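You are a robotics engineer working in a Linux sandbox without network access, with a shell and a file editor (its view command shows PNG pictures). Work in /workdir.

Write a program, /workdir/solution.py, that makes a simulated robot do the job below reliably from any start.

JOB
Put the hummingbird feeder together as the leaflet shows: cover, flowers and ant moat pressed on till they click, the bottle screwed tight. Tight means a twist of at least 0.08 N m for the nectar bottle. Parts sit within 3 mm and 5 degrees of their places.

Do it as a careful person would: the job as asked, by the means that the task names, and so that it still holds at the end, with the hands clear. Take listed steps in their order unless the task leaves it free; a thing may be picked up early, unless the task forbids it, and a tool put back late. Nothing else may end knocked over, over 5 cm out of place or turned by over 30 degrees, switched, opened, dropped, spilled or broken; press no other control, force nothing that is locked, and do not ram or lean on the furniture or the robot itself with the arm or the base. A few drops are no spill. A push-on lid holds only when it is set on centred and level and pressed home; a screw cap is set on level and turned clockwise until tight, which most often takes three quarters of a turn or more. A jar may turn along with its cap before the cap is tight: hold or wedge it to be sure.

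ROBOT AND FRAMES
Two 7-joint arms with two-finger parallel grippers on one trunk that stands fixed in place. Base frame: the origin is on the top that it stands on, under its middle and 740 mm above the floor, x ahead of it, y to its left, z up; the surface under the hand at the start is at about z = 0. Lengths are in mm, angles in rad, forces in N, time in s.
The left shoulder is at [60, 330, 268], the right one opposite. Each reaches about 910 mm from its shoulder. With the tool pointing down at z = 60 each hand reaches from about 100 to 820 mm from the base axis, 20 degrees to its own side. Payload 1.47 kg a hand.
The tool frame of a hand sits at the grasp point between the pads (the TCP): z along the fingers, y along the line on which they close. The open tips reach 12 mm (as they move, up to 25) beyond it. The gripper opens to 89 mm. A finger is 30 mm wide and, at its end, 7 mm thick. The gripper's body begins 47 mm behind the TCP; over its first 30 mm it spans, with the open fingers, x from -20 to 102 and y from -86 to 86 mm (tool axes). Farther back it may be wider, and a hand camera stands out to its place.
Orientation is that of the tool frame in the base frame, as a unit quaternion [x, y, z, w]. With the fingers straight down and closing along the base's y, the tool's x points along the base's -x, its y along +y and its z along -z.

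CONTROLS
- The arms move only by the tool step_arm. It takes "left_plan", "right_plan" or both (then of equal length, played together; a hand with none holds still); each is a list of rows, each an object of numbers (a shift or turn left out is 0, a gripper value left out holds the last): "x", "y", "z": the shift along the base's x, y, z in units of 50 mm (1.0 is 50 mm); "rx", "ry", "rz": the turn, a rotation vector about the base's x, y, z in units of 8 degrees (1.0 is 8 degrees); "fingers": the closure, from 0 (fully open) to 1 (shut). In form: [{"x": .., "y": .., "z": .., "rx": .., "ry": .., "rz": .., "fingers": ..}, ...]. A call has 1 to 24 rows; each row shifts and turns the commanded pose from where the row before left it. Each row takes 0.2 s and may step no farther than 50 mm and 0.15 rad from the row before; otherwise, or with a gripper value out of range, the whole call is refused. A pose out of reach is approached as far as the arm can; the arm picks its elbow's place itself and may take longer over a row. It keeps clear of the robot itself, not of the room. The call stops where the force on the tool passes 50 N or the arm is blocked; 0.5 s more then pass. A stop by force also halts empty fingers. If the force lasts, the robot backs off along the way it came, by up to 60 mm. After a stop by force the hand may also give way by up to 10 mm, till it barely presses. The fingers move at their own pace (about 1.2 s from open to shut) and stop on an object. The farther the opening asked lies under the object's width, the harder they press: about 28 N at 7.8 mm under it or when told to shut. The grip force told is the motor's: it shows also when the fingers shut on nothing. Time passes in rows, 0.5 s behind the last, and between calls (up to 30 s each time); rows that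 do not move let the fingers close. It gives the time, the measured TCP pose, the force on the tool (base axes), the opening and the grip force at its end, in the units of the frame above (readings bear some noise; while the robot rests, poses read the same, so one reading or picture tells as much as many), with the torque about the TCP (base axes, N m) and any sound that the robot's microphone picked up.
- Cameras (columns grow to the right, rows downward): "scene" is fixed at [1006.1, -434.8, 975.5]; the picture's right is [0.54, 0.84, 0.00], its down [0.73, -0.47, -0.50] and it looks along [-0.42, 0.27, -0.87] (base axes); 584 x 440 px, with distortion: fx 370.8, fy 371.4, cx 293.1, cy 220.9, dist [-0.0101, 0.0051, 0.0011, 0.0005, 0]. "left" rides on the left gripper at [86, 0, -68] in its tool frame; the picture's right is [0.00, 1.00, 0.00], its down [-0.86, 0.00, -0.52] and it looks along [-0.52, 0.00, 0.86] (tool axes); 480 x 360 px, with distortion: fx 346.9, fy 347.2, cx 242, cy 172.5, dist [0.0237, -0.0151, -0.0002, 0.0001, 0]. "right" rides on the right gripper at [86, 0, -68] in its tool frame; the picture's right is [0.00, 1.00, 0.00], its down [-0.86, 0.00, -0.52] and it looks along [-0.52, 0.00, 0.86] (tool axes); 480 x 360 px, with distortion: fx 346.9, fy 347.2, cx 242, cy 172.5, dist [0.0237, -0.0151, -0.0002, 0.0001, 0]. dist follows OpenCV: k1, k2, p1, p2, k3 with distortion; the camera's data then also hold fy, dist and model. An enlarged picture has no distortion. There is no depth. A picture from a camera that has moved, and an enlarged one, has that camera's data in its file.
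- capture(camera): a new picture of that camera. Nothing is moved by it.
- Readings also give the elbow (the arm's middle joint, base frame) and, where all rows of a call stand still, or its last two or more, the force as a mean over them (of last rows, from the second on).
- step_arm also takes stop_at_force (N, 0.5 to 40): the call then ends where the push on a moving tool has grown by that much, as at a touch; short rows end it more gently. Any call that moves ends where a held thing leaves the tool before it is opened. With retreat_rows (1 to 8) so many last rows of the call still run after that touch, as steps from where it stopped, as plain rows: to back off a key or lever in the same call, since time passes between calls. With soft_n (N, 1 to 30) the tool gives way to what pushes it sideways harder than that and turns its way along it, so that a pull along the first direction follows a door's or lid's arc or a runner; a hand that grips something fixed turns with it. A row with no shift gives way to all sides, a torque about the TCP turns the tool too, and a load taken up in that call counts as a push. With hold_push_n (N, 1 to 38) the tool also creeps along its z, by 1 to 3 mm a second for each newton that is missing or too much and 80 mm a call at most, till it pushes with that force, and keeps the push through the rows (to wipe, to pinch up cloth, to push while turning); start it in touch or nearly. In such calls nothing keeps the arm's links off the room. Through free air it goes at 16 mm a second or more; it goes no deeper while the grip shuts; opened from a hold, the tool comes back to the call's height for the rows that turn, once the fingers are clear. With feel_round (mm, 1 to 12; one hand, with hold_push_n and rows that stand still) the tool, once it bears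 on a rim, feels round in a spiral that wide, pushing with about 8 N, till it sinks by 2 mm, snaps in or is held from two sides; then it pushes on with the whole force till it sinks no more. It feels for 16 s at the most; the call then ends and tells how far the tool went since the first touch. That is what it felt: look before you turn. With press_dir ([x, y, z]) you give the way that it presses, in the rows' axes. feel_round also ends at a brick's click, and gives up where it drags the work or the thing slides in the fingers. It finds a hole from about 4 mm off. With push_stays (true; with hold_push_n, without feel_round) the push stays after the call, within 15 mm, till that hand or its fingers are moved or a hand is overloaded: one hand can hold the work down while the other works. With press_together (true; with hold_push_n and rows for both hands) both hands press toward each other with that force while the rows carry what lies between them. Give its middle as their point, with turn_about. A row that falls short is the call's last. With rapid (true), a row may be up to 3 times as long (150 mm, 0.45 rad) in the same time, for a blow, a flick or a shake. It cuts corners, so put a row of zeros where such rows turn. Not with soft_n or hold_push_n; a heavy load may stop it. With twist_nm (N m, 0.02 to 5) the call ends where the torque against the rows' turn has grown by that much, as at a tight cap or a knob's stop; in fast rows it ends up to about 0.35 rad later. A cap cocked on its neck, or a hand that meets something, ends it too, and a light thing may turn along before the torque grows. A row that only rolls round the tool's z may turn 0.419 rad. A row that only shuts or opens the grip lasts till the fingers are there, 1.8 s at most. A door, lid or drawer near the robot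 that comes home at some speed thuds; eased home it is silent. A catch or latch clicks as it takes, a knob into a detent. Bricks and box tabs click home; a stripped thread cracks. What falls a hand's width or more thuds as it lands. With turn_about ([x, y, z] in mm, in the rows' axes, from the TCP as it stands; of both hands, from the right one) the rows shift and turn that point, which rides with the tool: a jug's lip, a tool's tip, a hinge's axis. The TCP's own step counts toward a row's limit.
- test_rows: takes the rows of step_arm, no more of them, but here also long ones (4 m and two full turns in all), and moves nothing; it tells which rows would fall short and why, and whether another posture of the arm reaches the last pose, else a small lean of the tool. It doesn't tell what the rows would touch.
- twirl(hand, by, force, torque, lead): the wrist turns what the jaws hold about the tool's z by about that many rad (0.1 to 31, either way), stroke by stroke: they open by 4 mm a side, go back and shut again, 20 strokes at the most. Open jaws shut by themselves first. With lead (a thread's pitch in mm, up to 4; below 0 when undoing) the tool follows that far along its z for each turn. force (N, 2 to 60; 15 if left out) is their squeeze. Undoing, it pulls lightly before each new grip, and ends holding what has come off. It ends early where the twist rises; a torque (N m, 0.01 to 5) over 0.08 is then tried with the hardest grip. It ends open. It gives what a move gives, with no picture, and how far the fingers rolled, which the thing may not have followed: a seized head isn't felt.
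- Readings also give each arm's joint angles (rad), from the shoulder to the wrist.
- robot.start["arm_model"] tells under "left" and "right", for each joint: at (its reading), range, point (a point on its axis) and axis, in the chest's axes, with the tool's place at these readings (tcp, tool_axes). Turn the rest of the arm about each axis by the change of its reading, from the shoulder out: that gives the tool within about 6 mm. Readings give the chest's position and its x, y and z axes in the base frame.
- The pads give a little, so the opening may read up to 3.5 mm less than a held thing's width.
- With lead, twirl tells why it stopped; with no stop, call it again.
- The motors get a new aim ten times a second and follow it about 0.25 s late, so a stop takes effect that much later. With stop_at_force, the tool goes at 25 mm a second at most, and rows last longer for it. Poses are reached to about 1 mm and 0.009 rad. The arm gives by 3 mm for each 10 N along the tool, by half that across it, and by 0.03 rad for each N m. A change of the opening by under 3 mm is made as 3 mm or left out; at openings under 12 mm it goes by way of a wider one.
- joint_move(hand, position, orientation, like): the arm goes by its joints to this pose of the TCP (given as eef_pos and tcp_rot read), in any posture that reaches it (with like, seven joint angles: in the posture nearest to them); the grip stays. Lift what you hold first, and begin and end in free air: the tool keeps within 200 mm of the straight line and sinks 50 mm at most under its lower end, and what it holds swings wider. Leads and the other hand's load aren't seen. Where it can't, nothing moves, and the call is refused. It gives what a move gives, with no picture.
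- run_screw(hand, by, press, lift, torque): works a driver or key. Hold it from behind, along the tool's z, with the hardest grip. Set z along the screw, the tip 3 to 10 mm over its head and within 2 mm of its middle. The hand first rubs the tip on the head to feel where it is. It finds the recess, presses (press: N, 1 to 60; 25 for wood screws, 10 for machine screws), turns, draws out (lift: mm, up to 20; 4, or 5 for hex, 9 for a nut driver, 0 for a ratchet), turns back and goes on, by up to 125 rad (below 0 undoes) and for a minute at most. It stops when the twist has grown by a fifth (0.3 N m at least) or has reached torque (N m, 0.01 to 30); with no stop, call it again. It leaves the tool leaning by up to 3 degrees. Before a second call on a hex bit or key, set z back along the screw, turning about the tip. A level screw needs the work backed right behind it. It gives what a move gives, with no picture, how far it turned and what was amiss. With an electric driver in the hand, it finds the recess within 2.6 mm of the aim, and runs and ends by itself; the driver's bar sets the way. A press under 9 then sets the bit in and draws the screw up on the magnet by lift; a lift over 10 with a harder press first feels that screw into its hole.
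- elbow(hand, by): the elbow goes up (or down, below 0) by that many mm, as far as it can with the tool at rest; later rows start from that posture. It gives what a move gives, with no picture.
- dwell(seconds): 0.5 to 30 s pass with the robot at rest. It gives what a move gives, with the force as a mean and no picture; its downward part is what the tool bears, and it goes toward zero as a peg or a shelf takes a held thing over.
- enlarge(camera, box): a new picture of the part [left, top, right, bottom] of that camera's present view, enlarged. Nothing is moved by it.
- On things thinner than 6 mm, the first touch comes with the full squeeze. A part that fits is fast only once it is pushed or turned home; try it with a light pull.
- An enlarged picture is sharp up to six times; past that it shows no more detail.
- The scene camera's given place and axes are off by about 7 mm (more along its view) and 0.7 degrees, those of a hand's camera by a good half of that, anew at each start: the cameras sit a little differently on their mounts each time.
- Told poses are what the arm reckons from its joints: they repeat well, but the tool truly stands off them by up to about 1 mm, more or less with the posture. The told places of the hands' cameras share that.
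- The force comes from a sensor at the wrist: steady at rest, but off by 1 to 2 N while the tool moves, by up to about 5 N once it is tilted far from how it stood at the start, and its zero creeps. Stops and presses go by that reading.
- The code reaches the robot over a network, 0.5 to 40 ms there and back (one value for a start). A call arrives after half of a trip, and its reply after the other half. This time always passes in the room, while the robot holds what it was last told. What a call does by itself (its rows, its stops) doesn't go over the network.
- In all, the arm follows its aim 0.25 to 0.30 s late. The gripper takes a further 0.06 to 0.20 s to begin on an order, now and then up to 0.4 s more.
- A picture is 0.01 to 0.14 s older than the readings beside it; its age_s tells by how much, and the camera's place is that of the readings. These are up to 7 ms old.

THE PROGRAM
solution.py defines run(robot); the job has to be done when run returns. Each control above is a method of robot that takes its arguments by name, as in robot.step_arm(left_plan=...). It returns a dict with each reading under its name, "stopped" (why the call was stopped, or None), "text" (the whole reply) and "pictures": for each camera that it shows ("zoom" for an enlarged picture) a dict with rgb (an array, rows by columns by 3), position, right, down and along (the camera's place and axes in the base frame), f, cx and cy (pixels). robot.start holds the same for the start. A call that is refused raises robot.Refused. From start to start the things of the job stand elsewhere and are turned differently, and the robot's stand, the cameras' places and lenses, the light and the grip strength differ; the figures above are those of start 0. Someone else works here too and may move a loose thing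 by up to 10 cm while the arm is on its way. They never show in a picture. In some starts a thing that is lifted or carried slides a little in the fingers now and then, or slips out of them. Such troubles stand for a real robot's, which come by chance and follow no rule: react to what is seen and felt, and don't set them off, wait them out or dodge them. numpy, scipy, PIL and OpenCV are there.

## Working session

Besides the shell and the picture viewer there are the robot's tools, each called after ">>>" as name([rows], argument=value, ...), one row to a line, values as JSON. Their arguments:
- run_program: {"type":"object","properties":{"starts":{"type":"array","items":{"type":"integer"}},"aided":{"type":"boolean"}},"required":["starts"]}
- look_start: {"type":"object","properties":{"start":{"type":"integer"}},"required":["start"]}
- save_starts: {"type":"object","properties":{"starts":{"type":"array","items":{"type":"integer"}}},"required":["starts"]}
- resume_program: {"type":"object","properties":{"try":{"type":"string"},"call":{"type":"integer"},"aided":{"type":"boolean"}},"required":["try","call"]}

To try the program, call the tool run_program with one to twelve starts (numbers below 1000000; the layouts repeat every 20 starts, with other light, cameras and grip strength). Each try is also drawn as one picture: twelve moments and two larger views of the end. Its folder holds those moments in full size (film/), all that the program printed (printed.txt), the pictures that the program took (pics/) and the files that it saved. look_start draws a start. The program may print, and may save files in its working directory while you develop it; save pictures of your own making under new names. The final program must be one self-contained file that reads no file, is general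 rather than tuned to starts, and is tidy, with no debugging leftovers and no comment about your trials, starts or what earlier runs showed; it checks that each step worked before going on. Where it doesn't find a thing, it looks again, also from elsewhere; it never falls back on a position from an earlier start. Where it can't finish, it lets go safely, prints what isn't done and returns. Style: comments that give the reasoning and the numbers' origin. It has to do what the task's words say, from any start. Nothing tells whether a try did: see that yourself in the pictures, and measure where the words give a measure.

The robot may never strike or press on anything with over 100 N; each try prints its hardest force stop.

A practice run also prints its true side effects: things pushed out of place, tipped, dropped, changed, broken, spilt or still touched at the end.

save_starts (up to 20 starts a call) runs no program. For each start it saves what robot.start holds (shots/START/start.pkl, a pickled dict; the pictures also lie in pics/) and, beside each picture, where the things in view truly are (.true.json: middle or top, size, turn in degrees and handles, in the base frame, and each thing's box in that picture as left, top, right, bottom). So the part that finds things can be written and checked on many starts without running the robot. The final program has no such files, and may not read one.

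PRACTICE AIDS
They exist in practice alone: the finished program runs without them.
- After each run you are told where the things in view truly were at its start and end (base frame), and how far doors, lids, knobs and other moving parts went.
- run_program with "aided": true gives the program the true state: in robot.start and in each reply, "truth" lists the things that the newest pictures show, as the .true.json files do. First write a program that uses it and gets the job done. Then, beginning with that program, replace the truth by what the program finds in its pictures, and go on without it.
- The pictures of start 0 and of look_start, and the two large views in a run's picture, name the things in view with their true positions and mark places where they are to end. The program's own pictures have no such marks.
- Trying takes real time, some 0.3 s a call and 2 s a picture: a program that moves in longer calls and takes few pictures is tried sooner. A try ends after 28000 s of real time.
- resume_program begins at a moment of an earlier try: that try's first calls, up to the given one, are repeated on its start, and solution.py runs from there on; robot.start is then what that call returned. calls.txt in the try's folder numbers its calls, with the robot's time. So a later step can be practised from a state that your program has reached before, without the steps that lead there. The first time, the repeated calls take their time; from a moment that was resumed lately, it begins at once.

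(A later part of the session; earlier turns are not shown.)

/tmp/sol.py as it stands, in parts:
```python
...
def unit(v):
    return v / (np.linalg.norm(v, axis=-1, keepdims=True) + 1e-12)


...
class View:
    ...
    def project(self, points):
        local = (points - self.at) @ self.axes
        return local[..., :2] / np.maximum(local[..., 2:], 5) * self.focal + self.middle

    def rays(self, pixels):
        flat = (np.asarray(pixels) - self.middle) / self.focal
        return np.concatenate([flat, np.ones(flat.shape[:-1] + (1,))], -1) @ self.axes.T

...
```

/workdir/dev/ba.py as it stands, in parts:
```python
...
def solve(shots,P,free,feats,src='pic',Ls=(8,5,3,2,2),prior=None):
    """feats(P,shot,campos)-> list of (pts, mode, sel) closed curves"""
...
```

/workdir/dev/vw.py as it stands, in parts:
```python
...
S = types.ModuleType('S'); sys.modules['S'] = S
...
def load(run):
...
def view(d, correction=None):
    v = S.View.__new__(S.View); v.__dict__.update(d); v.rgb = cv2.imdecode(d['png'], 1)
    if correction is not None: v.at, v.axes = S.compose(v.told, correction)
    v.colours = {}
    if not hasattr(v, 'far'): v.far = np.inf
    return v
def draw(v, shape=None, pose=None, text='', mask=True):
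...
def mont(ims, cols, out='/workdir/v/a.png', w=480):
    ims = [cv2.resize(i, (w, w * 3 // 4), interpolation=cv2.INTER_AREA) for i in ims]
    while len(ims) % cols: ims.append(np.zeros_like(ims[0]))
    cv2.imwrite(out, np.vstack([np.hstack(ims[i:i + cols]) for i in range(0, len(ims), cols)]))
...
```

```bash
cd /workdir; sed -n 351,700p src/60_job*
```

```text
        missed = (rig.pose(hand)[0] - grasp[0]) @ grasp[1] * (1, 0, 1)
        self.held = Held(part, hand, grip, width, shifted(grasp, grasp[1] @ missed))
        table.note(part, None)
        self.note_load()
        self.lift()
        self.look_in_hand()
        part.failures = 0

    def lift(self):
        """Straight up, or from under an overhang first out sideways, just off the table."""
        rig, hand = self.rig, self.held.hand
        at, rotation = rig.pose(hand)
        space = rig.space(hand)
        shifts = np.vstack([reach * COMPASS for reach in (0, 40, 80, 120)])
        rotations = np.tile(rotation, (len(shifts), 1, 1))
        costs = np.linalg.norm(shifts, axis=1) / 10 + sum(
            weight * space.overlaps(at + share * shifts + up * Z, rotations)
            for weight, share, up in ((1, 1, LIFT), (0.3, 1, 10), (0.3, 0.6, 10), (0.3, 0.3, 10)))
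        shift = shifts[costs.argmin()]
        if shift.any():
            for step in (10 * Z, 10 * Z + shift):
                rig.feel(hand, (at + step, rotation), 5)
            at = at + shift
        rig.line(hand, (at + LIFT * Z, rotation))
        self.check_hold()

    def holding(self):
        """The jaws are told to shut, so they close in on nothing once the part is gone."""
        return self.rig.width(self.held.hand) > 0.7 * self.held.width

    def check_hold(self):
        if not self.holding():
            raise Failed(f'the {self.held.part.name} slipped out')

    def note_load(self):
        (at, rotation), balls = self.held.pose, self.held.part.shape.balls
        self.rig.load[self.held.hand] = np.c_[at + balls[:, :3] @ rotation.T, balls[:, 3]]

    def look_in_hand(self):
        """Measures the held part, which can slide and turn between the pads."""
        held = self.held
        shape = HELD_RING if held.part is self.table.ring else held.part.shape
        middle = shape.middle(compose(self.rig.pose(held.hand), held.pose))
        view = self.rig.close_up(held.hand, middle, shape.size + 20)
        pose, share = measure_held(shape, held.gripped, view)
        if share < 0.5:
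            return held.part.doubt('is not in the fingers as it should be')
        held.pose = pose
        if length(pose[0] - held.gripped[0]) > 4:
            held.gripped = pose
        self.note_load()

    def carry(self, ways, costs):
        """Takes the held part to the top of the best of the ways, and returns that way's bottom."""
        held = self.held
        self.rig.use(held.hand)
        space = self.rig.space(held.hand, held.grip.opening, loaded=False)
        choice = self.rig.reach(held.hand, ways, costs, space, -1)
        self.check_hold()
        return ways[choice][1]

    def put_down(self, targets):
        """Sets the held part on the table: at a target, else where it came from, else right below.
        Touching 10 mm too high, it may be on another part, and would be left perched there."""
        rig, held, taken = self.rig, self.held, None
        back = [[shifted(held.origin, LIFT * Z), held.origin]], 0
        for ways, costs in (put_ways(held, targets), back):
            with suppress(NoWay):
                goal = self.carry(ways, costs)
                top = rig.pose(held.hand)
                if rig.feel(held.hand, goal) < 10 or taken:
                    break
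                taken = Blocked(f'the {held.part.name} met something on its way down', goal[0])
                rig.line(held.hand, top)
        else:
            tool = rig.pose(held.hand)
            rig.feel(held.hand, shifted(tool, -held.part.shape.lowest(compose(tool, held.pose)) * Z))
        self.release()
        if taken:
            raise taken

    def release(self):
        """Opens the fingers and draws back. A part that is not mounted is guessed to be below."""
        rig, held = self.rig, self.held
        part, tool = held.part, rig.pose(held.hand)
        rig.fingers(held.hand, held.grip.opening)
        self.held, rig.load[held.hand] = None, NO_BALLS
        if part not in self.table.mounted:
            pose = compose(tool, held.pose)
            self.table.guess(part, part.shape.middle(pose), pose[1])
        rig.line(held.hand, drawn_back(tool, part.kind.back))

    def recover(self):
        """After a mishap: gets the hands out of tight places, and empty."""
        rig = self.rig
        if self.held and (not self.holding() or self.held.part in self.table.mounted):
            self.release()
        for hand in HANDS:
            pose = rig.pose(hand)
            if rig.space(hand, loaded=False).gaps(rig.joints(hand)).min() < 15 and pose[0][2] < 250:
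                loaded = len(rig.load[hand])
                rig.feel(hand, shifted(pose, LIFT * Z) if loaded else drawn_back(pose, 70), 10)
        if self.held:
            spot = self.handy_spot(self.held.part, rig.pose(self.held.hand)[0])
            self.put_down(self.rests(self.held.part, spot))

    # ------------------------------------------------------------ tight corners

    def find(self, part):
        """Locates a loose part. A flower can hide under the ring, so the feeder is moved off it."""
        try:
            self.table.locate(part)
        except Missing:
            if part in self.table.flowers and part.given_room_by.count(self.table.ring) < 3:
                part.given_room_by.append(self.table.ring)
                self.shove()
            raise

    def make_room(self, part):
        """Does one more thing for a part that no hand gets at, the safest first."""
        rig, table = self.rig, self.table
        for hand, out in product(HANDS, (0.0, 0.9)):
            if from_shoulder(hand, part.place) < 150:  # the shoulder's bulge may hang over it
                rig.use(hand)
                rig.park(hand, out)
                if self.move(part, self.handy_spot(part, part.place)):
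                    return
        for each in table.neighbours(part, part.shape.size / 2 + part.leeway - 80):
            if each in part.given_room_by or each is table.board:
                continue
            part.given_room_by.append(each)
            if each not in table.mounted:
                table.locate(each)
                away = each.place + 120 * unit(each.place - part.place)
                if self.move(each, self.handy_spot(each, away)):
                    return
            elif each is table.ring and self.shove(part):
                return
        # A push is the least sure, so first the arm is allowed some way beyond the fence.
        if not (part in table.flowers and part.leeway > 150 and self.nudge(part)):
            part.leeway = min(part.leeway + 75, 300)
            raise Failed(f'no hand gets at the {part.name}')

    def shove(self, away_from=None):
        """Slides the feeder 80 mm over the table. The open fingers cradle the ring's rim, which
        they meet 93 mm from the axis, with their tips just over a flower that may lie there."""
        table = self.table
        table.locate_feeder()
        centre = table.frame[0]
        costs = sum(table.spot_costs(centre + far * COMPASS, table.ring, 120, table.mounted)
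                    for far in (40, 80))
        if away_from is not None:
            costs += 6 * COMPASS @ unit(away_from.place - centre)
        ways = [sweep_way((centre - 103 * way + (30 + tip_reach(OPEN)) * Z,
                           turn(azimuth(way) * Z) @ DOWN), 90 * way) for way in COMPASS]
        gone = self.sweep(ways, costs, OPEN, table.mounted)
        if gone is not None:
            table.set_frame(centre + gone * 8 / 9, table.frame[1])
            table.locate_feeder()
        return gone is not None

    def nudge(self, flower):
        """Pushes a flower some 70 mm over the table with the tips of the shut fingers."""
        ways, costs = nudge_ways(self.table, flower)
        gone = self.sweep(ways, costs, 0, [flower])
        if gone is not None:
            self.table.guess(flower, flower.place + gone * 7 / 8, flower.pose[1])
        return gone is not None

    def sweep(self, ways, costs, opening, pushed):
        """Goes along the best of the ways. Returns how far that went sideways, or None."""
        rig = self.rig
        for hand in rig.free_hands(ways[0][0][0]):
            rig.use(hand)
            rig.fingers(hand, opening)
            with suppress(NoWay):
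                choice = rig.reach(hand, ways, costs, rig.space(hand, without=pushed), 0.5)
                _, start, _, end, _ = ways[choice]
                if rig.feel(hand, start) < 3:
                    rig.feel(hand, end, 8)
                gone = (rig.pose(hand)[0] - start[0]) * (1, 1, 0)
                rig.shift(hand, LIFT * Z - gone / 10)
                return gone
        return None

    # ------------------------------------------------------------ joining

    def insert(self, seat):
        """Lowers the held part into its seat, as far as it goes without force."""
        rig, table, held = self.rig, self.table, self.held
        part, hand, kind = held.part, held.hand, held.part.kind
        self.carry(*put_ways(held, [Target(table.place_of(seat))]))
        rig.clicked = False
        # The chamfers catch a part from 2 mm off; after two misses it is tried that far aside.
        for aside in (0 * X, 0 * X, 2.5 * X, -2.5 * X, 2.5 * Y, -2.5 * Y):
            self.look_in_hand()
            if not table.track(hand, held):
                if not self.peek():
                    table.locate_feeder()
                self.carry(*put_ways(held, [Target(table.place_of(seat))]))
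                self.look_in_hand()
            rotation = rig.pose(hand)[1] @ held.pose[1]
            upright = swing(rotation[:, 2], Z) @ rotation
            if self.lower(compose((table.place_of(seat) + aside, upright), invert(held.pose))):
                if part is table.cover:
                    table.frame = table.frame[0], upright
                table.mount(part, seat + kind.loose * Z)
                return
        raise Failed(f'the {part.name} does not go in')

    def peek(self):
        """Tracks the feeder from a pose nearby in which the held part hides less of it. That keeps
        the part low, whereas it has to wait high up if the other hand must come and look."""
        rig, held, anchor = self.rig, self.held, self.table.anchor
        view = rig.capture(held.hand)
        view.hide(held.part.shape, compose(view.tool, held.pose))
        at, rotation = view.tool
        shifts = np.vstack([0 * X, 70 * COMPASS[::2], 120 * COMPASS[1::2]])
        poses = [(at + shift + up * Z, turn(nod * rotation[:, 1]) @ rotation)
                 for shift, up, nod in product(shifts, (15, 60), (0, 0.4, -0.4))]
        # Load and fingers keep their place in the picture, so it is as if the feeder moved.
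        shown = [shown_share(anchor.shape, compose(view.tool, compose(invert(pose), anchor.pose)), view)
                 for pose in poses]
        with suppress(NoWay):
            rig.reach(held.hand, [[pose] for pose in poses], -10 * np.array(shown), least_gap=10)
        return self.table.track(held.hand, held)

    def lower(self, goal):
        """One try at the seat. The part is in if it stops nearer to where it sits loose than to the rim.
        If it stays on the rim, it is raised again."""
        rig, hand, kind = self.rig, self.held.hand, self.held.part.kind
        rig.tare(hand)
        # Each move takes up what the one before missed by.
        for height in (kind.entry + HOVER / 2, kind.entry + 5, -1):
            if rig.feel(hand, shifted(goal, height * Z)) > 2.5:
                break
        self.check_hold()
        stop = rig.pose(hand)
        if rig.clicked or stop[0][2] - goal[0][2] < min(kind.loose + 4, (kind.loose + kind.entry) / 2):
            return True
        rig.line(hand, shifted(stop, 8 * Z))
        if rig.force_at_rest(hand)[2] < -1:  # it has caught after all, and the feeder hangs on it
            rig.feel(hand, stop)
            return True
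        rig.line(hand, shifted(goal, (kind.entry + HOVER) * Z))
        return False

    def press(self, hand, part):
        """Bears down harder and harder till the part clicks or the fingers slide down it, then
        eases off. The arm yields like a spring, so each 3 mm that it is sent on add about 5 N. Push
        fits take up to 45 N, and the robot stops itself at 50 N.

        Under load it also creeps sideways, and a few N on the moat would pry the cover off. So it
        gives way to that force."""
        rig = self.rig
        start, sent = rig.pose(hand)[0], np.zeros(3)
        while (self.loose_fits(part) and rig.force(hand)[2] < 43 and sent[2] > -60
               and start[2] - rig.pose(hand)[0][2] < part.kind.loose + 3):
            step = rig.force(hand) * (0.5, 0.5, 0) - 3 * Z
            rig.shift(hand, step)
            sent += step
        rig.shift(hand, rig.pose(hand)[0] - start - sent)

    def come_above(self, part, opening, height, rise):
        """Brings a hand, fingers down, over a mounted part. Returns it and the pose in which the
        finger tips are at a height over the part's foot."""
        rig, table = self.rig, self.table

        def goal(rotation):
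            return part.pose[0] + (height + tip_reach(opening)) * Z, rotation

        for hand in rig.free_hands(part.place):
            rig.use(hand)
            rig.fingers(hand, opening)
            poses = [goal(turn(yaw * Z) @ DOWN) for yaw in around(12)]
            try:
                choice = rig.reach(hand, [[shifted(pose, rise * Z), pose] for pose in poses],
                                   space=rig.space(hand, without=[part]), least_gap=-1)
            except NoWay:
                continue
            if not table.track(hand):
                table.locate_feeder()
                raise Failed('the feeder was not where it had been')
            rig.line(hand, shifted(goal(poses[choice][1]), (rise - 10) * Z))
            return hand, goal(poses[choice][1])
        raise NoWay(f'no hand gets over the {part.name}')

    def tamp(self, part):
        """Presses a part home with the finger tips on its top, where they cannot slide."""
        rig = self.rig
        hand, goal = self.come_above(part, *part.kind.tamp, 35)
        rig.tare(hand)
        rig.feel(hand, shifted(goal, -5 * Z))
        if abs(rig.pose(hand)[0][2] - goal[0][2]) < 3.5:  # else the tips are not on its top
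            self.press(hand, part)
        rig.shift(hand, 35 * Z)

    def screw(self, bottle):
        """Turns the bottle clockwise in strokes of the wrist. The push keeps the thread in mesh and
        wedges the feeder on the table, which then holds about 0.2 N m against the turning. The jaws
        open to 72 mm round the 54 mm body and take its upper 45 mm."""
        rig = self.rig
        hand, goal = self.come_above(bottle, 72, 75, 70)
        standing = rig.feel(hand, goal) < 3
        first, last = rig.free_roll(hand, [bottle])
        zero, turned, tight = rig.twist(hand), 0.0, False
        while standing and not tight and turned < 32:
            rig.roll(hand, first - rig.spin(hand), 0.41)
            rig.fingers(hand, 0)
            standing = abs(rig.width(hand) - 54) < 3
            if standing:
                # The thread has about two turns. Past three, the feeder must be turning along.
                push = 15 if turned < 19 else 21
                if rig.roll(hand, last - 0.9 - first, 0.21, hold_push_n=push, twist_nm=0.06):
                    tight = self.tighten(hand, push, zero)
                turned += max(rig.spin(hand) - first, 1)
                rig.push(hand, 1.5)  # eases off, or the arm would spring down as the jaws open
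            rig.fingers(hand, 72)
        rig.shift(hand, 70 * Z)
        if not standing:
            self.table.unmount(bottle)
            raise Failed('the bottle does not stand in the cover')
        if not tight:
            raise Failed('the bottle does not get tight')

    def tighten(self, hand, push, zero):
        """Turns on in small steps, as a stop by twist gives a little back, till the twist is twice
        the 0.08 N m that is asked, or has stayed well over it."""
        over = 0
        for _ in range(8):
            self.rig.roll(hand, 0.1, 0.21, hold_push_n=push)
            twist = abs(self.rig.twist(hand) - zero)
            over = over + 1 if twist > 0.105 else 0
            if twist > 0.155 or over == 4:
                return True
        return False


def run(robot):
    Job(robot).run()
```

```bash
cd /workdir; export PYTHONPATH=dev:$PYTHONPATH; cat dev/vw.py; cat dev/lg.sh; grep -n "v79\|v87\|v93\|v94" runs/037_start212/log.txt | cut -c1-220 | head
```

```text
"""loads views.pkl of a run into View objects of the present source"""
import pickle, glob, types, numpy as np, cv2, sys
np.set_printoptions(precision=2, suppress=True, linewidth=200)
S = types.ModuleType('S'); sys.modules['S'] = S
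exec(compile(''.join(open(f).read() for f in sorted(glob.glob('/workdir/src/*.py'))), 'S', 'exec'), S.__dict__)
def load(run):
    views, fits = {}, []
    with open(f'/workdir/runs/{run}/views.pkl', 'rb') as f:
        while True:
            try: k, d = pickle.load(f)
            except Exception: break
            if k == 'view': views[d['id']] = d
            else: fits.append(d)
    return views, fits
def view(d, correction=None):
    v = S.View.__new__(S.View); v.__dict__.update(d); v.rgb = cv2.imdecode(d['png'], 1)
    if correction is not None: v.at, v.axes = S.compose(v.told, correction)
    v.colours = {}
    if not hasattr(v, 'far'): v.far = np.inf
    return v
def draw(v, shape=None, pose=None, text='', mask=True):
    im = np.ascontiguousarray(v.rgb[:, :, ::-1]).copy()
    if mask: im[v.robot_mask > 0] = im[v.robot_mask > 0] * 0.75 + (40, 10, 0)
    if shape is not None:
        loc = S.contour(shape, pose, v, 5)[0]; W = pose[0] + loc @ pose[1].T
        for u, ok in zip(v.project(W), v.shows(W)):
            if abs(u).max() < 3000: cv2.circle(im, tuple(np.round(u * 8).astype(int).tolist()), 8, (0, 255, 0) if ok else (255, 0, 0), -1, shift=3)
    cv2.putText(im, text, (4, 20), 0, .6, (0, 255, 255), 2)
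    return im
def mont(ims, cols, out='/workdir/v/a.png', w=480):
    ims = [cv2.resize(i, (w, w * 3 // 4), interpolation=cv2.INTER_AREA) for i in ims]
    while len(ims) % cols: ims.append(np.zeros_like(ims[0]))
    cv2.imwrite(out, np.vstack([np.hstack(ims[i:i + cols]) for i in range(0, len(ims), cols)]))
def joints_of(d,hand):
    from scipy.optimize import least_squares
    rng=np.random.default_rng(0)
    for _ in range(60):
        r=least_squares(lambda q:(S.robot_balls(hand,q,89)[:27,:3]-d['balls'][hand][:27,:3]).ravel(),rng.uniform(S.JOINT_LOW,S.JOINT_HIGH),bounds=(S.JOINT_LOW-.2,S.JOINT_HIGH+.2))
        if r.cost<1: return r.x
def survey_views(V):
    return [view(d) for i,d in V.items() if d['t']<70 and d['far']==np.inf and abs(d['focal'][0]-347)<15][:16]
#!/bin/bash
# lg.sh run from to [width]
awk -v a=$2 -v b=$3 '$1+0>=a && $1+0<=b' /workdir/runs/$1/log.txt | sed 's/  */ /g; s/\[ /[/g; s/STOP stopped.*hand): the force on the tool changed.*/TOUCH/; s/ Tz [-0-9.]*//; s/array//' | cut -c1-${4:-140}
335:401.5 SEE identify flower v79 [ -21.8 -278.3   11.9] tilt 123.8 low 0.2 share 0.87 err [-0.8  1.7  0.9] tilt 124 
394:507.6 SEE identify flower v87 [ -31.6 -292.6   11.8] tilt 120.9 low -0.8 share 0.99 err [-1.6  1.4  0.8] tilt 124 
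453:605.7 SEE identify flower v93 [ -36.2 -297.8   11.8] tilt 123.5 low 0.0 share 0.98 err [-1.2  0.2  0.8] tilt 124 
463:646.1 SEE identify flower v94 [ -36.2 -296.9   11. ] tilt 124.0 low -0.5 share 0.93 err [-1.2  1.1 -0. ] tilt 124 
```

```bash
cd /workdir; cat src/30_view*; sed -n 1,122p src/32_shapes*
```

```text
# ---------------------------------------------------------------- pictures

# A hand camera's place and axes (right, down, along) in its tool frame, as the robot tells them.
CAMERA_MOUNT = vec(86.6, 0, -67.5), turn(-0.5437 * Y) @ turn(np.pi / 2 * Z)
NO_CORRECTION = np.zeros(3), np.eye(3)


def told_pose(picture):
    axes = np.c_[picture['right'], picture['down'], picture['along']]
    return np.array(picture['position'], float), Rotation.from_matrix(axes).as_matrix()


def outline_of(pixels):
    """Indices of the convex hull's corners, clockwise on the screen."""
    return cv2.convexHull(pixels.astype('f4'), returnPoints=False)[:, 0]


def fill(mask, pixels):
    cv2.fillConvexPoly(mask, np.round(np.clip(pixels[outline_of(pixels)], -3e4, 3e4)).astype('i4'), 1)


class View:
    """One picture, freed of distortion, with the robot as it stood. The scene camera has no hand."""

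    def __init__(self, picture, balls, hand=None, correction=NO_CORRECTION, mount=NO_CORRECTION,
                 width=OPEN):
        self.hand, self.balls, self.width, self.colours = hand, balls, width, {}
        self.far = np.inf  # the distance of what it was taken for; nothing behind that can hide it
        self.told = told_pose(picture)
        self.tool = compose(self.told, invert(mount))
        self.at, self.axes = compose(self.told, correction)
        self.focal = vec(picture['f'], picture.get('fy', picture['f']))
        self.middle = vec(picture['cx'], picture['cy'])
        self.rgb = np.asarray(picture['rgb'], 'u1')
        self.size = np.array(self.rgb.shape[1::-1])
        if np.any(picture.get('dist', 0)):
            maps = cv2.initUndistortRectifyMap(self.lens(), np.array(picture['dist'], float), None,
                                               self.lens(), tuple(self.size), cv2.CV_32FC1)
            self.rgb = cv2.remap(self.rgb, *maps, cv2.INTER_CUBIC, borderMode=cv2.BORDER_REPLICATE)

    def lens(self):
        return np.vstack([np.c_[np.diag(self.focal), self.middle], Z])

    def depth(self, points):
        return (points - self.at) @ self.axes[:, 2]

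    def project(self, points):
        local = (points - self.at) @ self.axes
        return local[..., :2] / np.maximum(local[..., 2:], 5) * self.focal + self.middle

    def rays(self, pixels):
        flat = (np.asarray(pixels) - self.middle) / self.focal
        return np.concatenate([flat, np.ones(flat.shape[:-1] + (1,))], -1) @ self.axes.T

    def ground(self, pixels, height):
        """Where the pixels' rays meet a level plane."""
        rays = self.rays(pixels)
        return self.at + rays * (height - self.at[2]) / np.minimum(rays[..., 2:], -0.02)

    def pixels_per_mm(self, point):
        return self.focal[0] / max(self.depth(point), 20)

    def sample(self, image, pixels):
        pixels = pixels.astype('f4')
        return cv2.remap(image, pixels[..., 0], pixels[..., 1], cv2.INTER_LINEAR,
                         borderMode=cv2.BORDER_REPLICATE)

    def shows(self, points, margin=3):
        """Whether points lie in the picture and off the robot."""
        pixels = self.project(points)
        inside = ((pixels >= margin) & (pixels < self.size - 1 - margin)).all(-1)
        column, row = np.moveaxis(np.where(inside[..., None], np.round(pixels), 0).astype(int), -1, 0)
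        return inside & (self.robot_mask[row, column] == 0)

    @cached_property
    def robot_mask(self):
        """Where the robot may be. The camera's own fingers are drawn exactly, the rest as balls."""
        mask = np.zeros(self.rgb.shape[:2], 'u1')
        for piece in fingers_shape(self.width).pieces if self.hand else ():
            fill(mask, self.project(self.tool[0] + piece @ self.tool[1].T))
        grow = 2 * int(0.7 * self.pixels_per_mm(self.tool[0])) + 3  # 0.7 mm of play, and the blur
        mask = cv2.dilate(mask, np.ones((grow, grow), 'u1'))
        # Of its own arm a camera can only see the foot and the shoulder.
        balls = [MAST_BALLS] + [self.balls[hand][:8 if hand == self.hand else None] for hand in HANDS]
        for *centre, radius in np.vstack(balls):
            if radius + 10 < self.depth(centre) < self.far + radius / 2:
                ring = circle(radius, 0, 12) @ swing(Z, centre - self.at).T
                fill(mask, self.project(centre + ring))
        return mask

    @cached_property
    def logs(self):
        """Log colours, in which a colour cast is a mere offset. The 12 tames the grain in the dark."""
        return np.log(cv2.GaussianBlur(self.rgb.astype('f4'), (0, 0), 0.8) + 12)

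    @cached_property
    def unbleached(self):
        """Near zero where all three channels are almost full, so that pale tints are lost."""
        return np.clip((250 - np.exp(self.logs.min(-1))) / 50, 0.02, 1) ** 2

    def tints(self, logs):
        """Magenta against green, and green against blue, both zero on the grey that prevails. That
        takes out the camera's cast. Grey is what is not dark and less tinted than any of the parts."""
        mix = np.array([[1, 0], [-2, 1], [1, -1]], 'f4')
        grey = (np.abs(self.logs @ mix) < (0.2, 0.35)).all(-1) & (self.logs[..., 1] > np.log(60))
        tints = logs @ mix
        return np.moveaxis(tints - (np.median(tints[grey], axis=0) if grey.sum() > 500 else 0), -1, 0)

    def yellowness(self):
        """Strong light bleaches yellow to the tint of wood. So the camera's squeeze of the
        highlights is undone, and brightness counts too, by weights that part the two best."""
        logs = self.logs - np.log(277 - np.exp(self.logs))
        magenta, yellow = self.tints(logs)
        return np.minimum(1.2 * yellow - 1.05 * magenta + 0.7 * logs[..., 1] - 1.3, 2 * yellow - 0.3)

    def colour(self, name):
        """How much each pixel looks like a colour, from 0 to 1. The divisors are what the palest,
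        gleaming spots of a thing of that colour still reach."""
        if name not in self.colours:
            magenta, yellow = self.tints(self.logs)
            light = self.logs.max(-1)
            dark = np.percentile(light, 80) - light
            self.colours[name] = np.clip({
                'dark': lambda: dark / 3,
                'red': lambda: magenta / 0.6,
                'yellow': self.yellowness,
                'pink': lambda: magenta / 0.12 * (magenta < 0.7) * (yellow > -0.2) * (dark < 1),
                'wood': lambda: (magenta + 2 * yellow - 0.1) / 0.3 * (magenta < 0.1),
                'grey': lambda: (np.abs(magenta) < 0.12) * (np.abs(yellow) < 0.2) * 1.0,
            }[name](), 0, 1).astype('f4')
        return self.colours[name]

    def hide(self, shape, pose, margin=1.5, before=None):
        """Takes what a thing covers out of the picture: all of it, or its pieces before a point."""
        for piece in shape.screens:
            points = pose[0] + piece @ pose[1].T
            middle = points.mean(0)
            if self.depth(middle) > 20 and (before is None or (
                    points[:, 2].max() > before[2] + 3
                    and (middle - before)[:2] @ (self.at - before)[:2] > 0)):
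                fill(self.robot_mask, self.project(points + margin * unit(points - middle)))


# ---------------------------------------------------------------- the parts' shapes

def circle(radius, z, count=48):
    angles = around(count)
    return np.c_[radius * np.cos(angles), radius * np.sin(angles), np.full(count, float(z))]


def lathe(profile, count=48):
    """The corner points of a convex body of revolution, from (radius, height) pairs."""
    return np.vstack([circle(radius, z, count) for radius, z in profile])


def slab(half_width, y_range, end, corner):
    """A finger's plate: 45 mm long up to its end, where the corners are rounded."""
    rim = [(half_width - corner * (1 - np.cos(a)), end - corner * (1 - np.sin(a)))
           for a in np.linspace(0, np.pi / 2, 4)] + [(half_width, end - 45)]
    return np.array([(side * x, y, z) for x, z in rim for side in (-1, 1) for y in y_range])


def plank(start, end):
    """A length of the drying board, which is 345 mm long, 70 mm wide and 12 mm thick."""
    return np.array(list(product(np.linspace(start, end, 12), (-35, 35), (0, 12))))


def hoop(inner, outer, low, high):
    """A ring as 24 convex lengths."""
    corners = np.stack([circle(radius, z, 24) for radius in (inner, outer) for z in (low, high)], 1)
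    return list(np.concatenate([corners, np.roll(corners, 1, 0)], 1))


class Shape:
    """A thing as convex pieces, in a frame at its foot with z up as it sits in the feeder.

    Holes are dark discs that face up, each with the pieces that can hide it. Stripes are thin red
    circles. Wires take room, but hardly show. Of an open thing, screens are what is opaque, and the
    window is the two rims of the opening that one sees through."""

    def __init__(self, colour, pieces, holes=(), stripes=(), wires=(), screens=(), window=()):
        self.colour, self.pieces, self.holes, self.stripes = colour, pieces, holes, stripes
        self.window = window
        self.solids = pieces + list(wires)
        self.screens = screens or self.solids
        self.points = np.vstack(self.solids)
        self.centre = Z * (self.points[:, 2].min() + self.points[:, 2].max()) / 2
        self.size = 2 * np.linalg.norm(self.points - self.centre, axis=1).max()

    def middle(self, pose):
        return pose[0] + pose[1] @ self.centre

    def lowest(self, pose):
        return float(pose[0][2] + (self.points @ pose[1][2]).min())

    def standing(self, rotation, at, floor=0.0):
        """The pose with this rotation whose middle is over a place and that touches the floor."""
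        pose = at - rotation @ self.centre, rotation
        return shifted(pose, (floor - self.lowest(pose)) * Z)

    def columns(self, pose):
        """Upright columns (x, y, radius, top) that hold the shape: a row of them for each piece."""
        columns = []
        for piece in self.solids:
            points = pose[0] + piece @ pose[1].T
            middle, (long, wide), angle = cv2.minAreaRect(points[:, :2].astype('f4'))
            along = heading(np.radians(angle + 90 * (wide > long)))[:2]
            half, radius = abs(long - wide) / 2, min(long, wide) / 2
            columns += [(*(middle + along * step), radius, points[:, 2].max())
                        for step in np.linspace(-half, half, 1 + round(4 * half / max(radius, 4)))]
        return np.array(columns)

    @cached_property
    def balls(self):
        """Small balls spread over the outline, to stand for the thing while it is carried."""
        radius, chosen = 1 + self.size / 30, [self.points[0]]
        apart = np.linalg.norm(self.points - chosen[0], axis=1)
        while apart.max() > 4.5 * radius:
            chosen.append(self.points[apart.argmax()])
            apart = np.minimum(apart, np.linalg.norm(self.points - chosen[-1], axis=1))
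        chosen = np.array(chosen)
        return np.c_[chosen - radius * unit(chosen - self.centre), np.full(len(chosen), radius)]


def fingers_shape(width):
    """Both fingers in the tool frame, as their own camera shows them: rubber pad, steel plate and the
    block behind it."""
    tip, half = tip_reach(width), width / 2
    return Shape('dark', [piece * vec(1, side, 1) for side in (-1, 1) for piece in (
        slab(14.6, (half, half + 1.9), tip - 0.7, 2.6), slab(15.8, (half + 1.9, half + 7), tip + 0.3, 3.3),
        slab(7.1, (half + 7, half + 14.4), tip - 9.2, 2))])


# All sizes were measured by fitting these shapes to close-ups from many sides.
PORT_CIRCLE = 42.9
PORTS = [PORT_CIRCLE * heading(a) for a in around(4)]
PETALS = [8.4 * heading(a) for a in around(5)]
BASIN = Shape('red', [lathe([(49, 0), (64.3, 14), (64.3, 18.4)]), lathe([(58.85, 18), (58.85, 38.4)])])
RING = Shape('dark', [lathe([(87.6, 9.2), (90, 11.5), (90, 15.9), (87.6, 18.2)], 72),
                      lathe([(64.5, 0), (64.5, 11)])],
             screens=hoop(83, 90, 9.5, 18) + hoop(60, 64.5, 0, 11))
# The hand's camera sees too little of a held ring's outline to tell its tilt from that alone.
HELD_RING = Shape('dark', RING.pieces, window=(circle(60.9, 0, 72), circle(60.9, 11, 72)))
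COVER = Shape('red', [lathe([(63.05, 0), (63.05, 13)]), lathe([(19, 13), (19, 30)], 24)]
              + [port + lathe([(9.5, 13), (9.5, 24)], 16) for port in PORTS],
              holes=[(circle(13.95, 28.55), ())]
              + [(port + circle(4.8, 22.9, 24), (1,)) for port in PORTS])
FLOWER = Shape('yellow', [lathe([(3.9, 0), (4.65, 1), (4.65, 9)], 16),
                          lathe([(7.25, 11), (7.25, 21.3), (5, 24.7)], 20)]
               + [petal + lathe([(7.05, 9.1), (7.05, 11.1)], 24) for petal in PETALS],
               holes=[(circle(1.78, 24.7, 16), ())])
BOTTLE = Shape('pink', [lathe([(13.75, 0), (13.75, 20)], 24),
                        lathe([(13.75, 20), (27, 40), (27, 101), (20, 106.5)]),
                        lathe([(20, 106.5), (20, 118.8), (19, 120)], 32)],
               stripes=[circle(27.1, z) for z in (55.2, 70.2, 85.2)],
               wires=[lathe([(27, 90), (27, 101)])])  # so that columns fill its corners
MOAT = Shape('red', [lathe([(23.9, 0), (23.9, 15.8)]), lathe([(26.95, 15.8), (26.95, 35.9)])],
             wires=[lathe([(10, 36), (10, 50), (4, 56)], 12)])
SOCKETS = np.array([x * X for x in (-46, 16, 78, 140)])
BOARD = Shape('wood', [plank(-172.5, 172.5), lathe([(9, 12), (9, 55)], 16) - 129 * X]
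              + [socket + lathe([(11, 12), (11, 24)], 16) for socket in SOCKETS],
              holes=[(socket + circle(4.8, 23, 16), ()) for socket in SOCKETS],
              wires=[plank(-172.5, -156), plank(156, 172.5)])  # so that columns fill its corners
```

```bash
cd /workdir; export PYTHONPATH=dev:$PYTHONPATH; cat > /tmp/a.py <<'E'
from vw import *
V,F=load('037_start212')
ims=[]
for i in (79,87,93,94):
    for j in (i,):
        v=view(V[j]); print(j,v.at,v.axes[:,2],v.focal)
        ims.append(draw(v,text=str(j),mask=False))
for j in sorted(V):
    v=V[j]
    if v['far']==np.inf or 1:
        pass
mont(ims,2,w=640)
E
python /tmp/a.py; ls runs/037_start212 runs/037_start212/film
```

```text
79 [-100.33 -142.72  107.98] [ 0.42 -0.74 -0.52] [724.6 724.6]
87 [-111.74 -171.13  109.48] [ 0.43 -0.74 -0.52] [722.1 722.1]
93 [-119.37 -182.17  108.76] [ 0.43 -0.74 -0.52] [729.6 729.6]
94 [ 80.94 -94.28 157.09] [-0.43 -0.74 -0.52] [1078.7 1078.7]
runs/037_start212:
calls.txt
film
film.png
log.txt
ov
pics
printed.txt
solution.py
views.pkl

runs/037_start212/film:
00_0s.png
01_48s.png
02_97s.png
03_152s.png
04_239s.png
05_374s.png
06_589s.png
07_717s.png
08_826s.png
09_954s.png
10_1049s.png
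11_1150s.png
```

View /workdir/v/a.png

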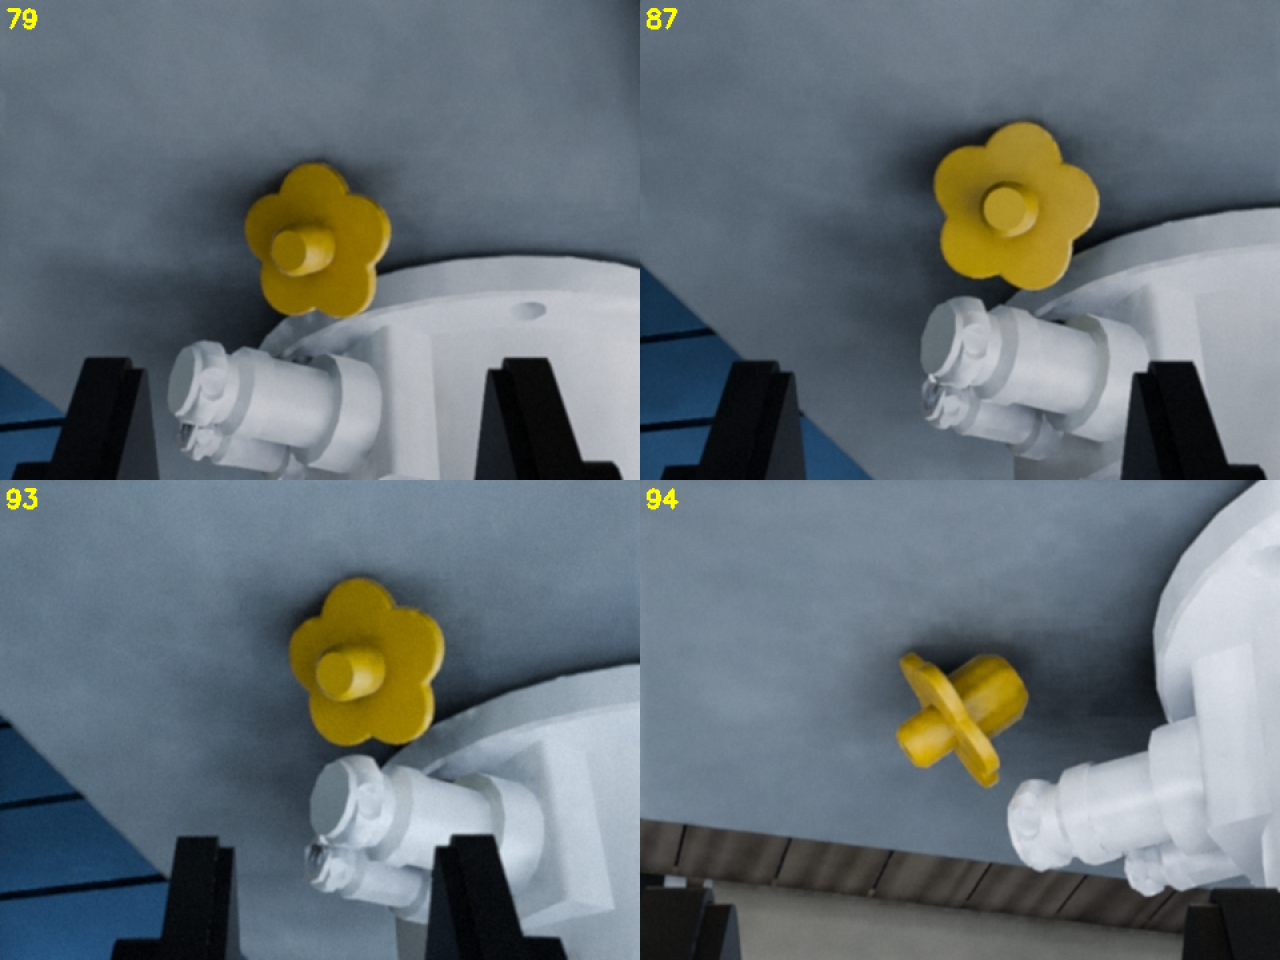

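```bash
cd /workdir; export PYTHONPATH=dev:$PYTHONPATH; cat > /tmp/a.py <<'E'
from vw import *
V,F=load('037_start212')
vs={i:view(V[i]) for i in (79,87,93,94)}
print(vs[93].size)
k=vs[93].size[0]/640
def tri(obs):
    A=np.zeros((3,3));b=np.zeros(3)
    for i,p in obs.items():
        v=vs[i]; r=S.unit(v.rays(np.array(p)*k)); M=np.eye(3)-np.outer(r,r); A+=M;b+=M@v.at
    P=np.linalg.solve(A,b)
    return P,[np.round(vs[i].project(P)/k-p) for i,p in obs.items()]
print('big tip',tri({79:(181,385),87:(296,340),93:(333,320),94:(370,340)}))
print('big root',tri({79:(355,415),87:(475,378),93:(510,350),94:(550,285)}))
print('small tip',tri({79:(187,440),87:(290,405),93:(315,380),94:(488,385)}))
E
python /tmp/a.py; bash dev/lg.sh 037_start212 640 720 200 | head -40
```

```text
[480 358]
big tip (array([ -34.37, -313.96,   29.77]), [array([-2., -4.]), array([ 4., -2.]), array([ 2., -7.]), array([ 3., 12.])])
big root (array([   4.34, -310.3 ,   29.74]), [array([-3., -4.]), array([ 2., -5.]), array([ 4., -1.]), array([ 3., 10.])])
small tip (array([ -21.76, -340.56,   30.39]), [array([-3., -5.]), array([ 1., -3.]), array([3., 1.]), array([2., 8.])])
641.6 #410 joint_move<leg<leg l [368.7 50. 363.1] tilt 12 F [0.6 -0.1 -0.3] w 36.7 q7 0.65 
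644.4 #411 joint_move<leg<leg l [-12.4 -118. 120.4] tilt 18 F [0.4 -0.3 -0.3] w 36.7 q7 -1.25 
646.1 #412 joint_move<leg<leg l [26.2 -189.5 134.5] tilt 27 F [-0.3 0.4 -0.5] w 36.7 q7 -2.06 
646.1 SEE identify flower v94 [-36.2 -296.9 11. ] tilt 124.0 low -0.5 share 0.93 err [-1.2 1.1 -0. ] tilt 124 
646.1 PLAN flower None cpu 0.2
646.1 PLAN flower None cpu 0.8
649.9 #414 joint_move<leg<leg l [-11.8 -118.1 119.8] tilt 18 F [0.4 -0.1 -0.4] w 36.7 q7 -1.23 
652.5 #415 joint_move<leg<leg l [372.9 54. 362.2] tilt 12 F [0. -0.1 -0.4] w 36.7 q7 -1.96 
655.2 #416 joint_move<leg<leg l [249.3 420.5 558.2] tilt 0 F [0.2 -0.3 -0.3] w 36.7 q7 -2.68 
657.0 #417 joint_move<leg<leg r [269.9 -329.1 558.2] tilt 0 F [-0.1 -0.7 0.4] w 24.4 q7 0.01 
657.0 PLAN flower None cpu 0.8
659.5 #418 joint_move<leg<leg r [190.1 -495.1 558. ] tilt 0 F [0.1 -0.6 -0.1] w 24.4 q7 0.16 
659.5 PLAN flower None cpu 0.8
661.8 #419 fingers<sweep<nudge l [249.8 421.4 558.3] tilt 0 F [0. -0.4 -0.1] w 0.0 q7 -2.67 
670.0 #420 joint_move<leg<leg l [519.6 246.8 431.1] tilt 29 F [0.2 -0.7 0.2] w 0.0 q7 -1.28 
672.2 #421 joint_move<leg<leg l [302.2 -219.7 222. ] tilt 42 F [0. 0.1 -0.6] w 0.0 q7 0.11 
673.9 #422 joint_move<leg<leg l [226. -51.4 73.3] tilt 7 F [0. -0.2 -0.2] w 0.0 q7 0.32 
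675.3 #423 joint_move<leg<leg l [48. -178.6 129.5] tilt 21 F [0.2 -0.1 -0.6] w 0.0 q7 0.10 
676.3 #424 joint_move<leg<leg l [82.8 -181.9 72.3] tilt 24 F [-0.5 0.4 -0.2] w 0.0 q7 -0.05 
678.0 #425 joint_move<leg<leg l [-47.6 -244. 75.5] tilt 32 F [0. 0.1 -1. ] w 0.0 q7 0.73 
678.8 #426 joint_move<leg<leg l [-35.2 -250.6 85.5] tilt 34 F [-0.1 0.5 -0.8] w 0.0 q7 0.78 
682.3 #427 feel<sweep<nudge l [-35.6 -249.4 31.1] tilt 34 F [-0.4 0.2 -0.9] w 0.0 q7 0.53 
684.0 #428 feel<sweep<nudge l [-48. -270.3 33. ] tilt 34 F [-0.3 0.7 -1. ] w 2.9 q7 0.61 STOP stopped in row 2 (left hand): the force on the tool passed its limit at 50 N (the readings are from after 
685.1 #429 line<shift<sweep l [-46.3 -267.7 87.4] tilt 34 F [-0.4 0.2 -0.7] w 0.0 q7 0.83 heard: thud, thud|stops so far: 1, the hardest at 50 N
692.5 #430 joint_move<leg<leg l [-70.5 -273.7 87. ] tilt 27 F [-0.3 0.3 -0.7] w 0.0 q7 1.57 stops so far: 1, the hardest at 50 N
692.5 SEE identify flower v95 [-3.6 -390.8 12.5] tilt 41.3 low 0.0 share -0.16 err [-268.6 -115.8 -45.5] tilt 0 LOW
701.8 #432 joint_move<leg<leg l [-31.7 -236.2 101.6] tilt 19 F [-0.1 0.1 -0.3] w 0.0 q7 1.99 stops so far: 1, the hardest at 50 N
703.1 #433 joint_move<leg<leg l [21.9 -194.1 139.9] tilt 17 F [-0.1 0. -0.6] w 0.0 q7 2.55 stops so far: 1, the hardest at 50 N
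704.6 #434 joint_move<leg<leg l [38. -72. 251.5] tilt 0 F [0.1 0.2 -0.2] w 0.0 q7 2.65 stops so far: 1, the hardest at 50 N
706.7 #435 joint_move<leg<leg l [273.4 -95.1 215.9] tilt 0 F [0. -0.2 -0.4] w 0.0 q7 2.15 stops so far: 1, the hardest at 50 N
708.9 #436 joint_move<leg<leg l [264.1 -237.5 187.3] tilt 1 F [0.1 -0.2 -0.4] w 0.0 q7 2.44 stops so far: 1, the hardest at 50 N
708.9 SEE identify ring v96 [304.8 -262. 27.2] tilt 0.0 low 18.1 share 1.00 err [-0.2 -1. -0.8] tilt 0 
708.9 SEE follow cover v97 [304.4 -261.3 44.9] tilt 0.1 low 29.8 share 0.98 err [-1.6 -0.3 -0.1] tilt 0 
710.7 #439 joint_move<leg<leg l [274.7 -94.1 215.5] tilt 0 F [0.5 0. -0.7] w 0.0 q7 2.15 stops so far: 1, the hardest at 50 N
716.1 #440 joint_move<leg<leg l [69.2 -112.6 189.1] tilt 27 F [0. 0.4 -1. ] w 0.0 q7 -2.04 stops so far: 1, the hardest at 50 N
716.1 SPOT flower None v98
717.0 #442 joint_move<leg<leg l [69.2 -112.6 189.1] tilt 27 F [0. 0.2 -0.9] w 0.0 q7 -2.03 stops so far: 1, the hardest at 50 N
717.0 SPOT flower None v99
719.0 #445 joint_move<leg<leg l [339.6 -86.7 346.9] tilt 19 F [0.2 -0.1 -0.5] w 0.0 q7 -1.13 stops so far: 1, the hardest at 50 N
```

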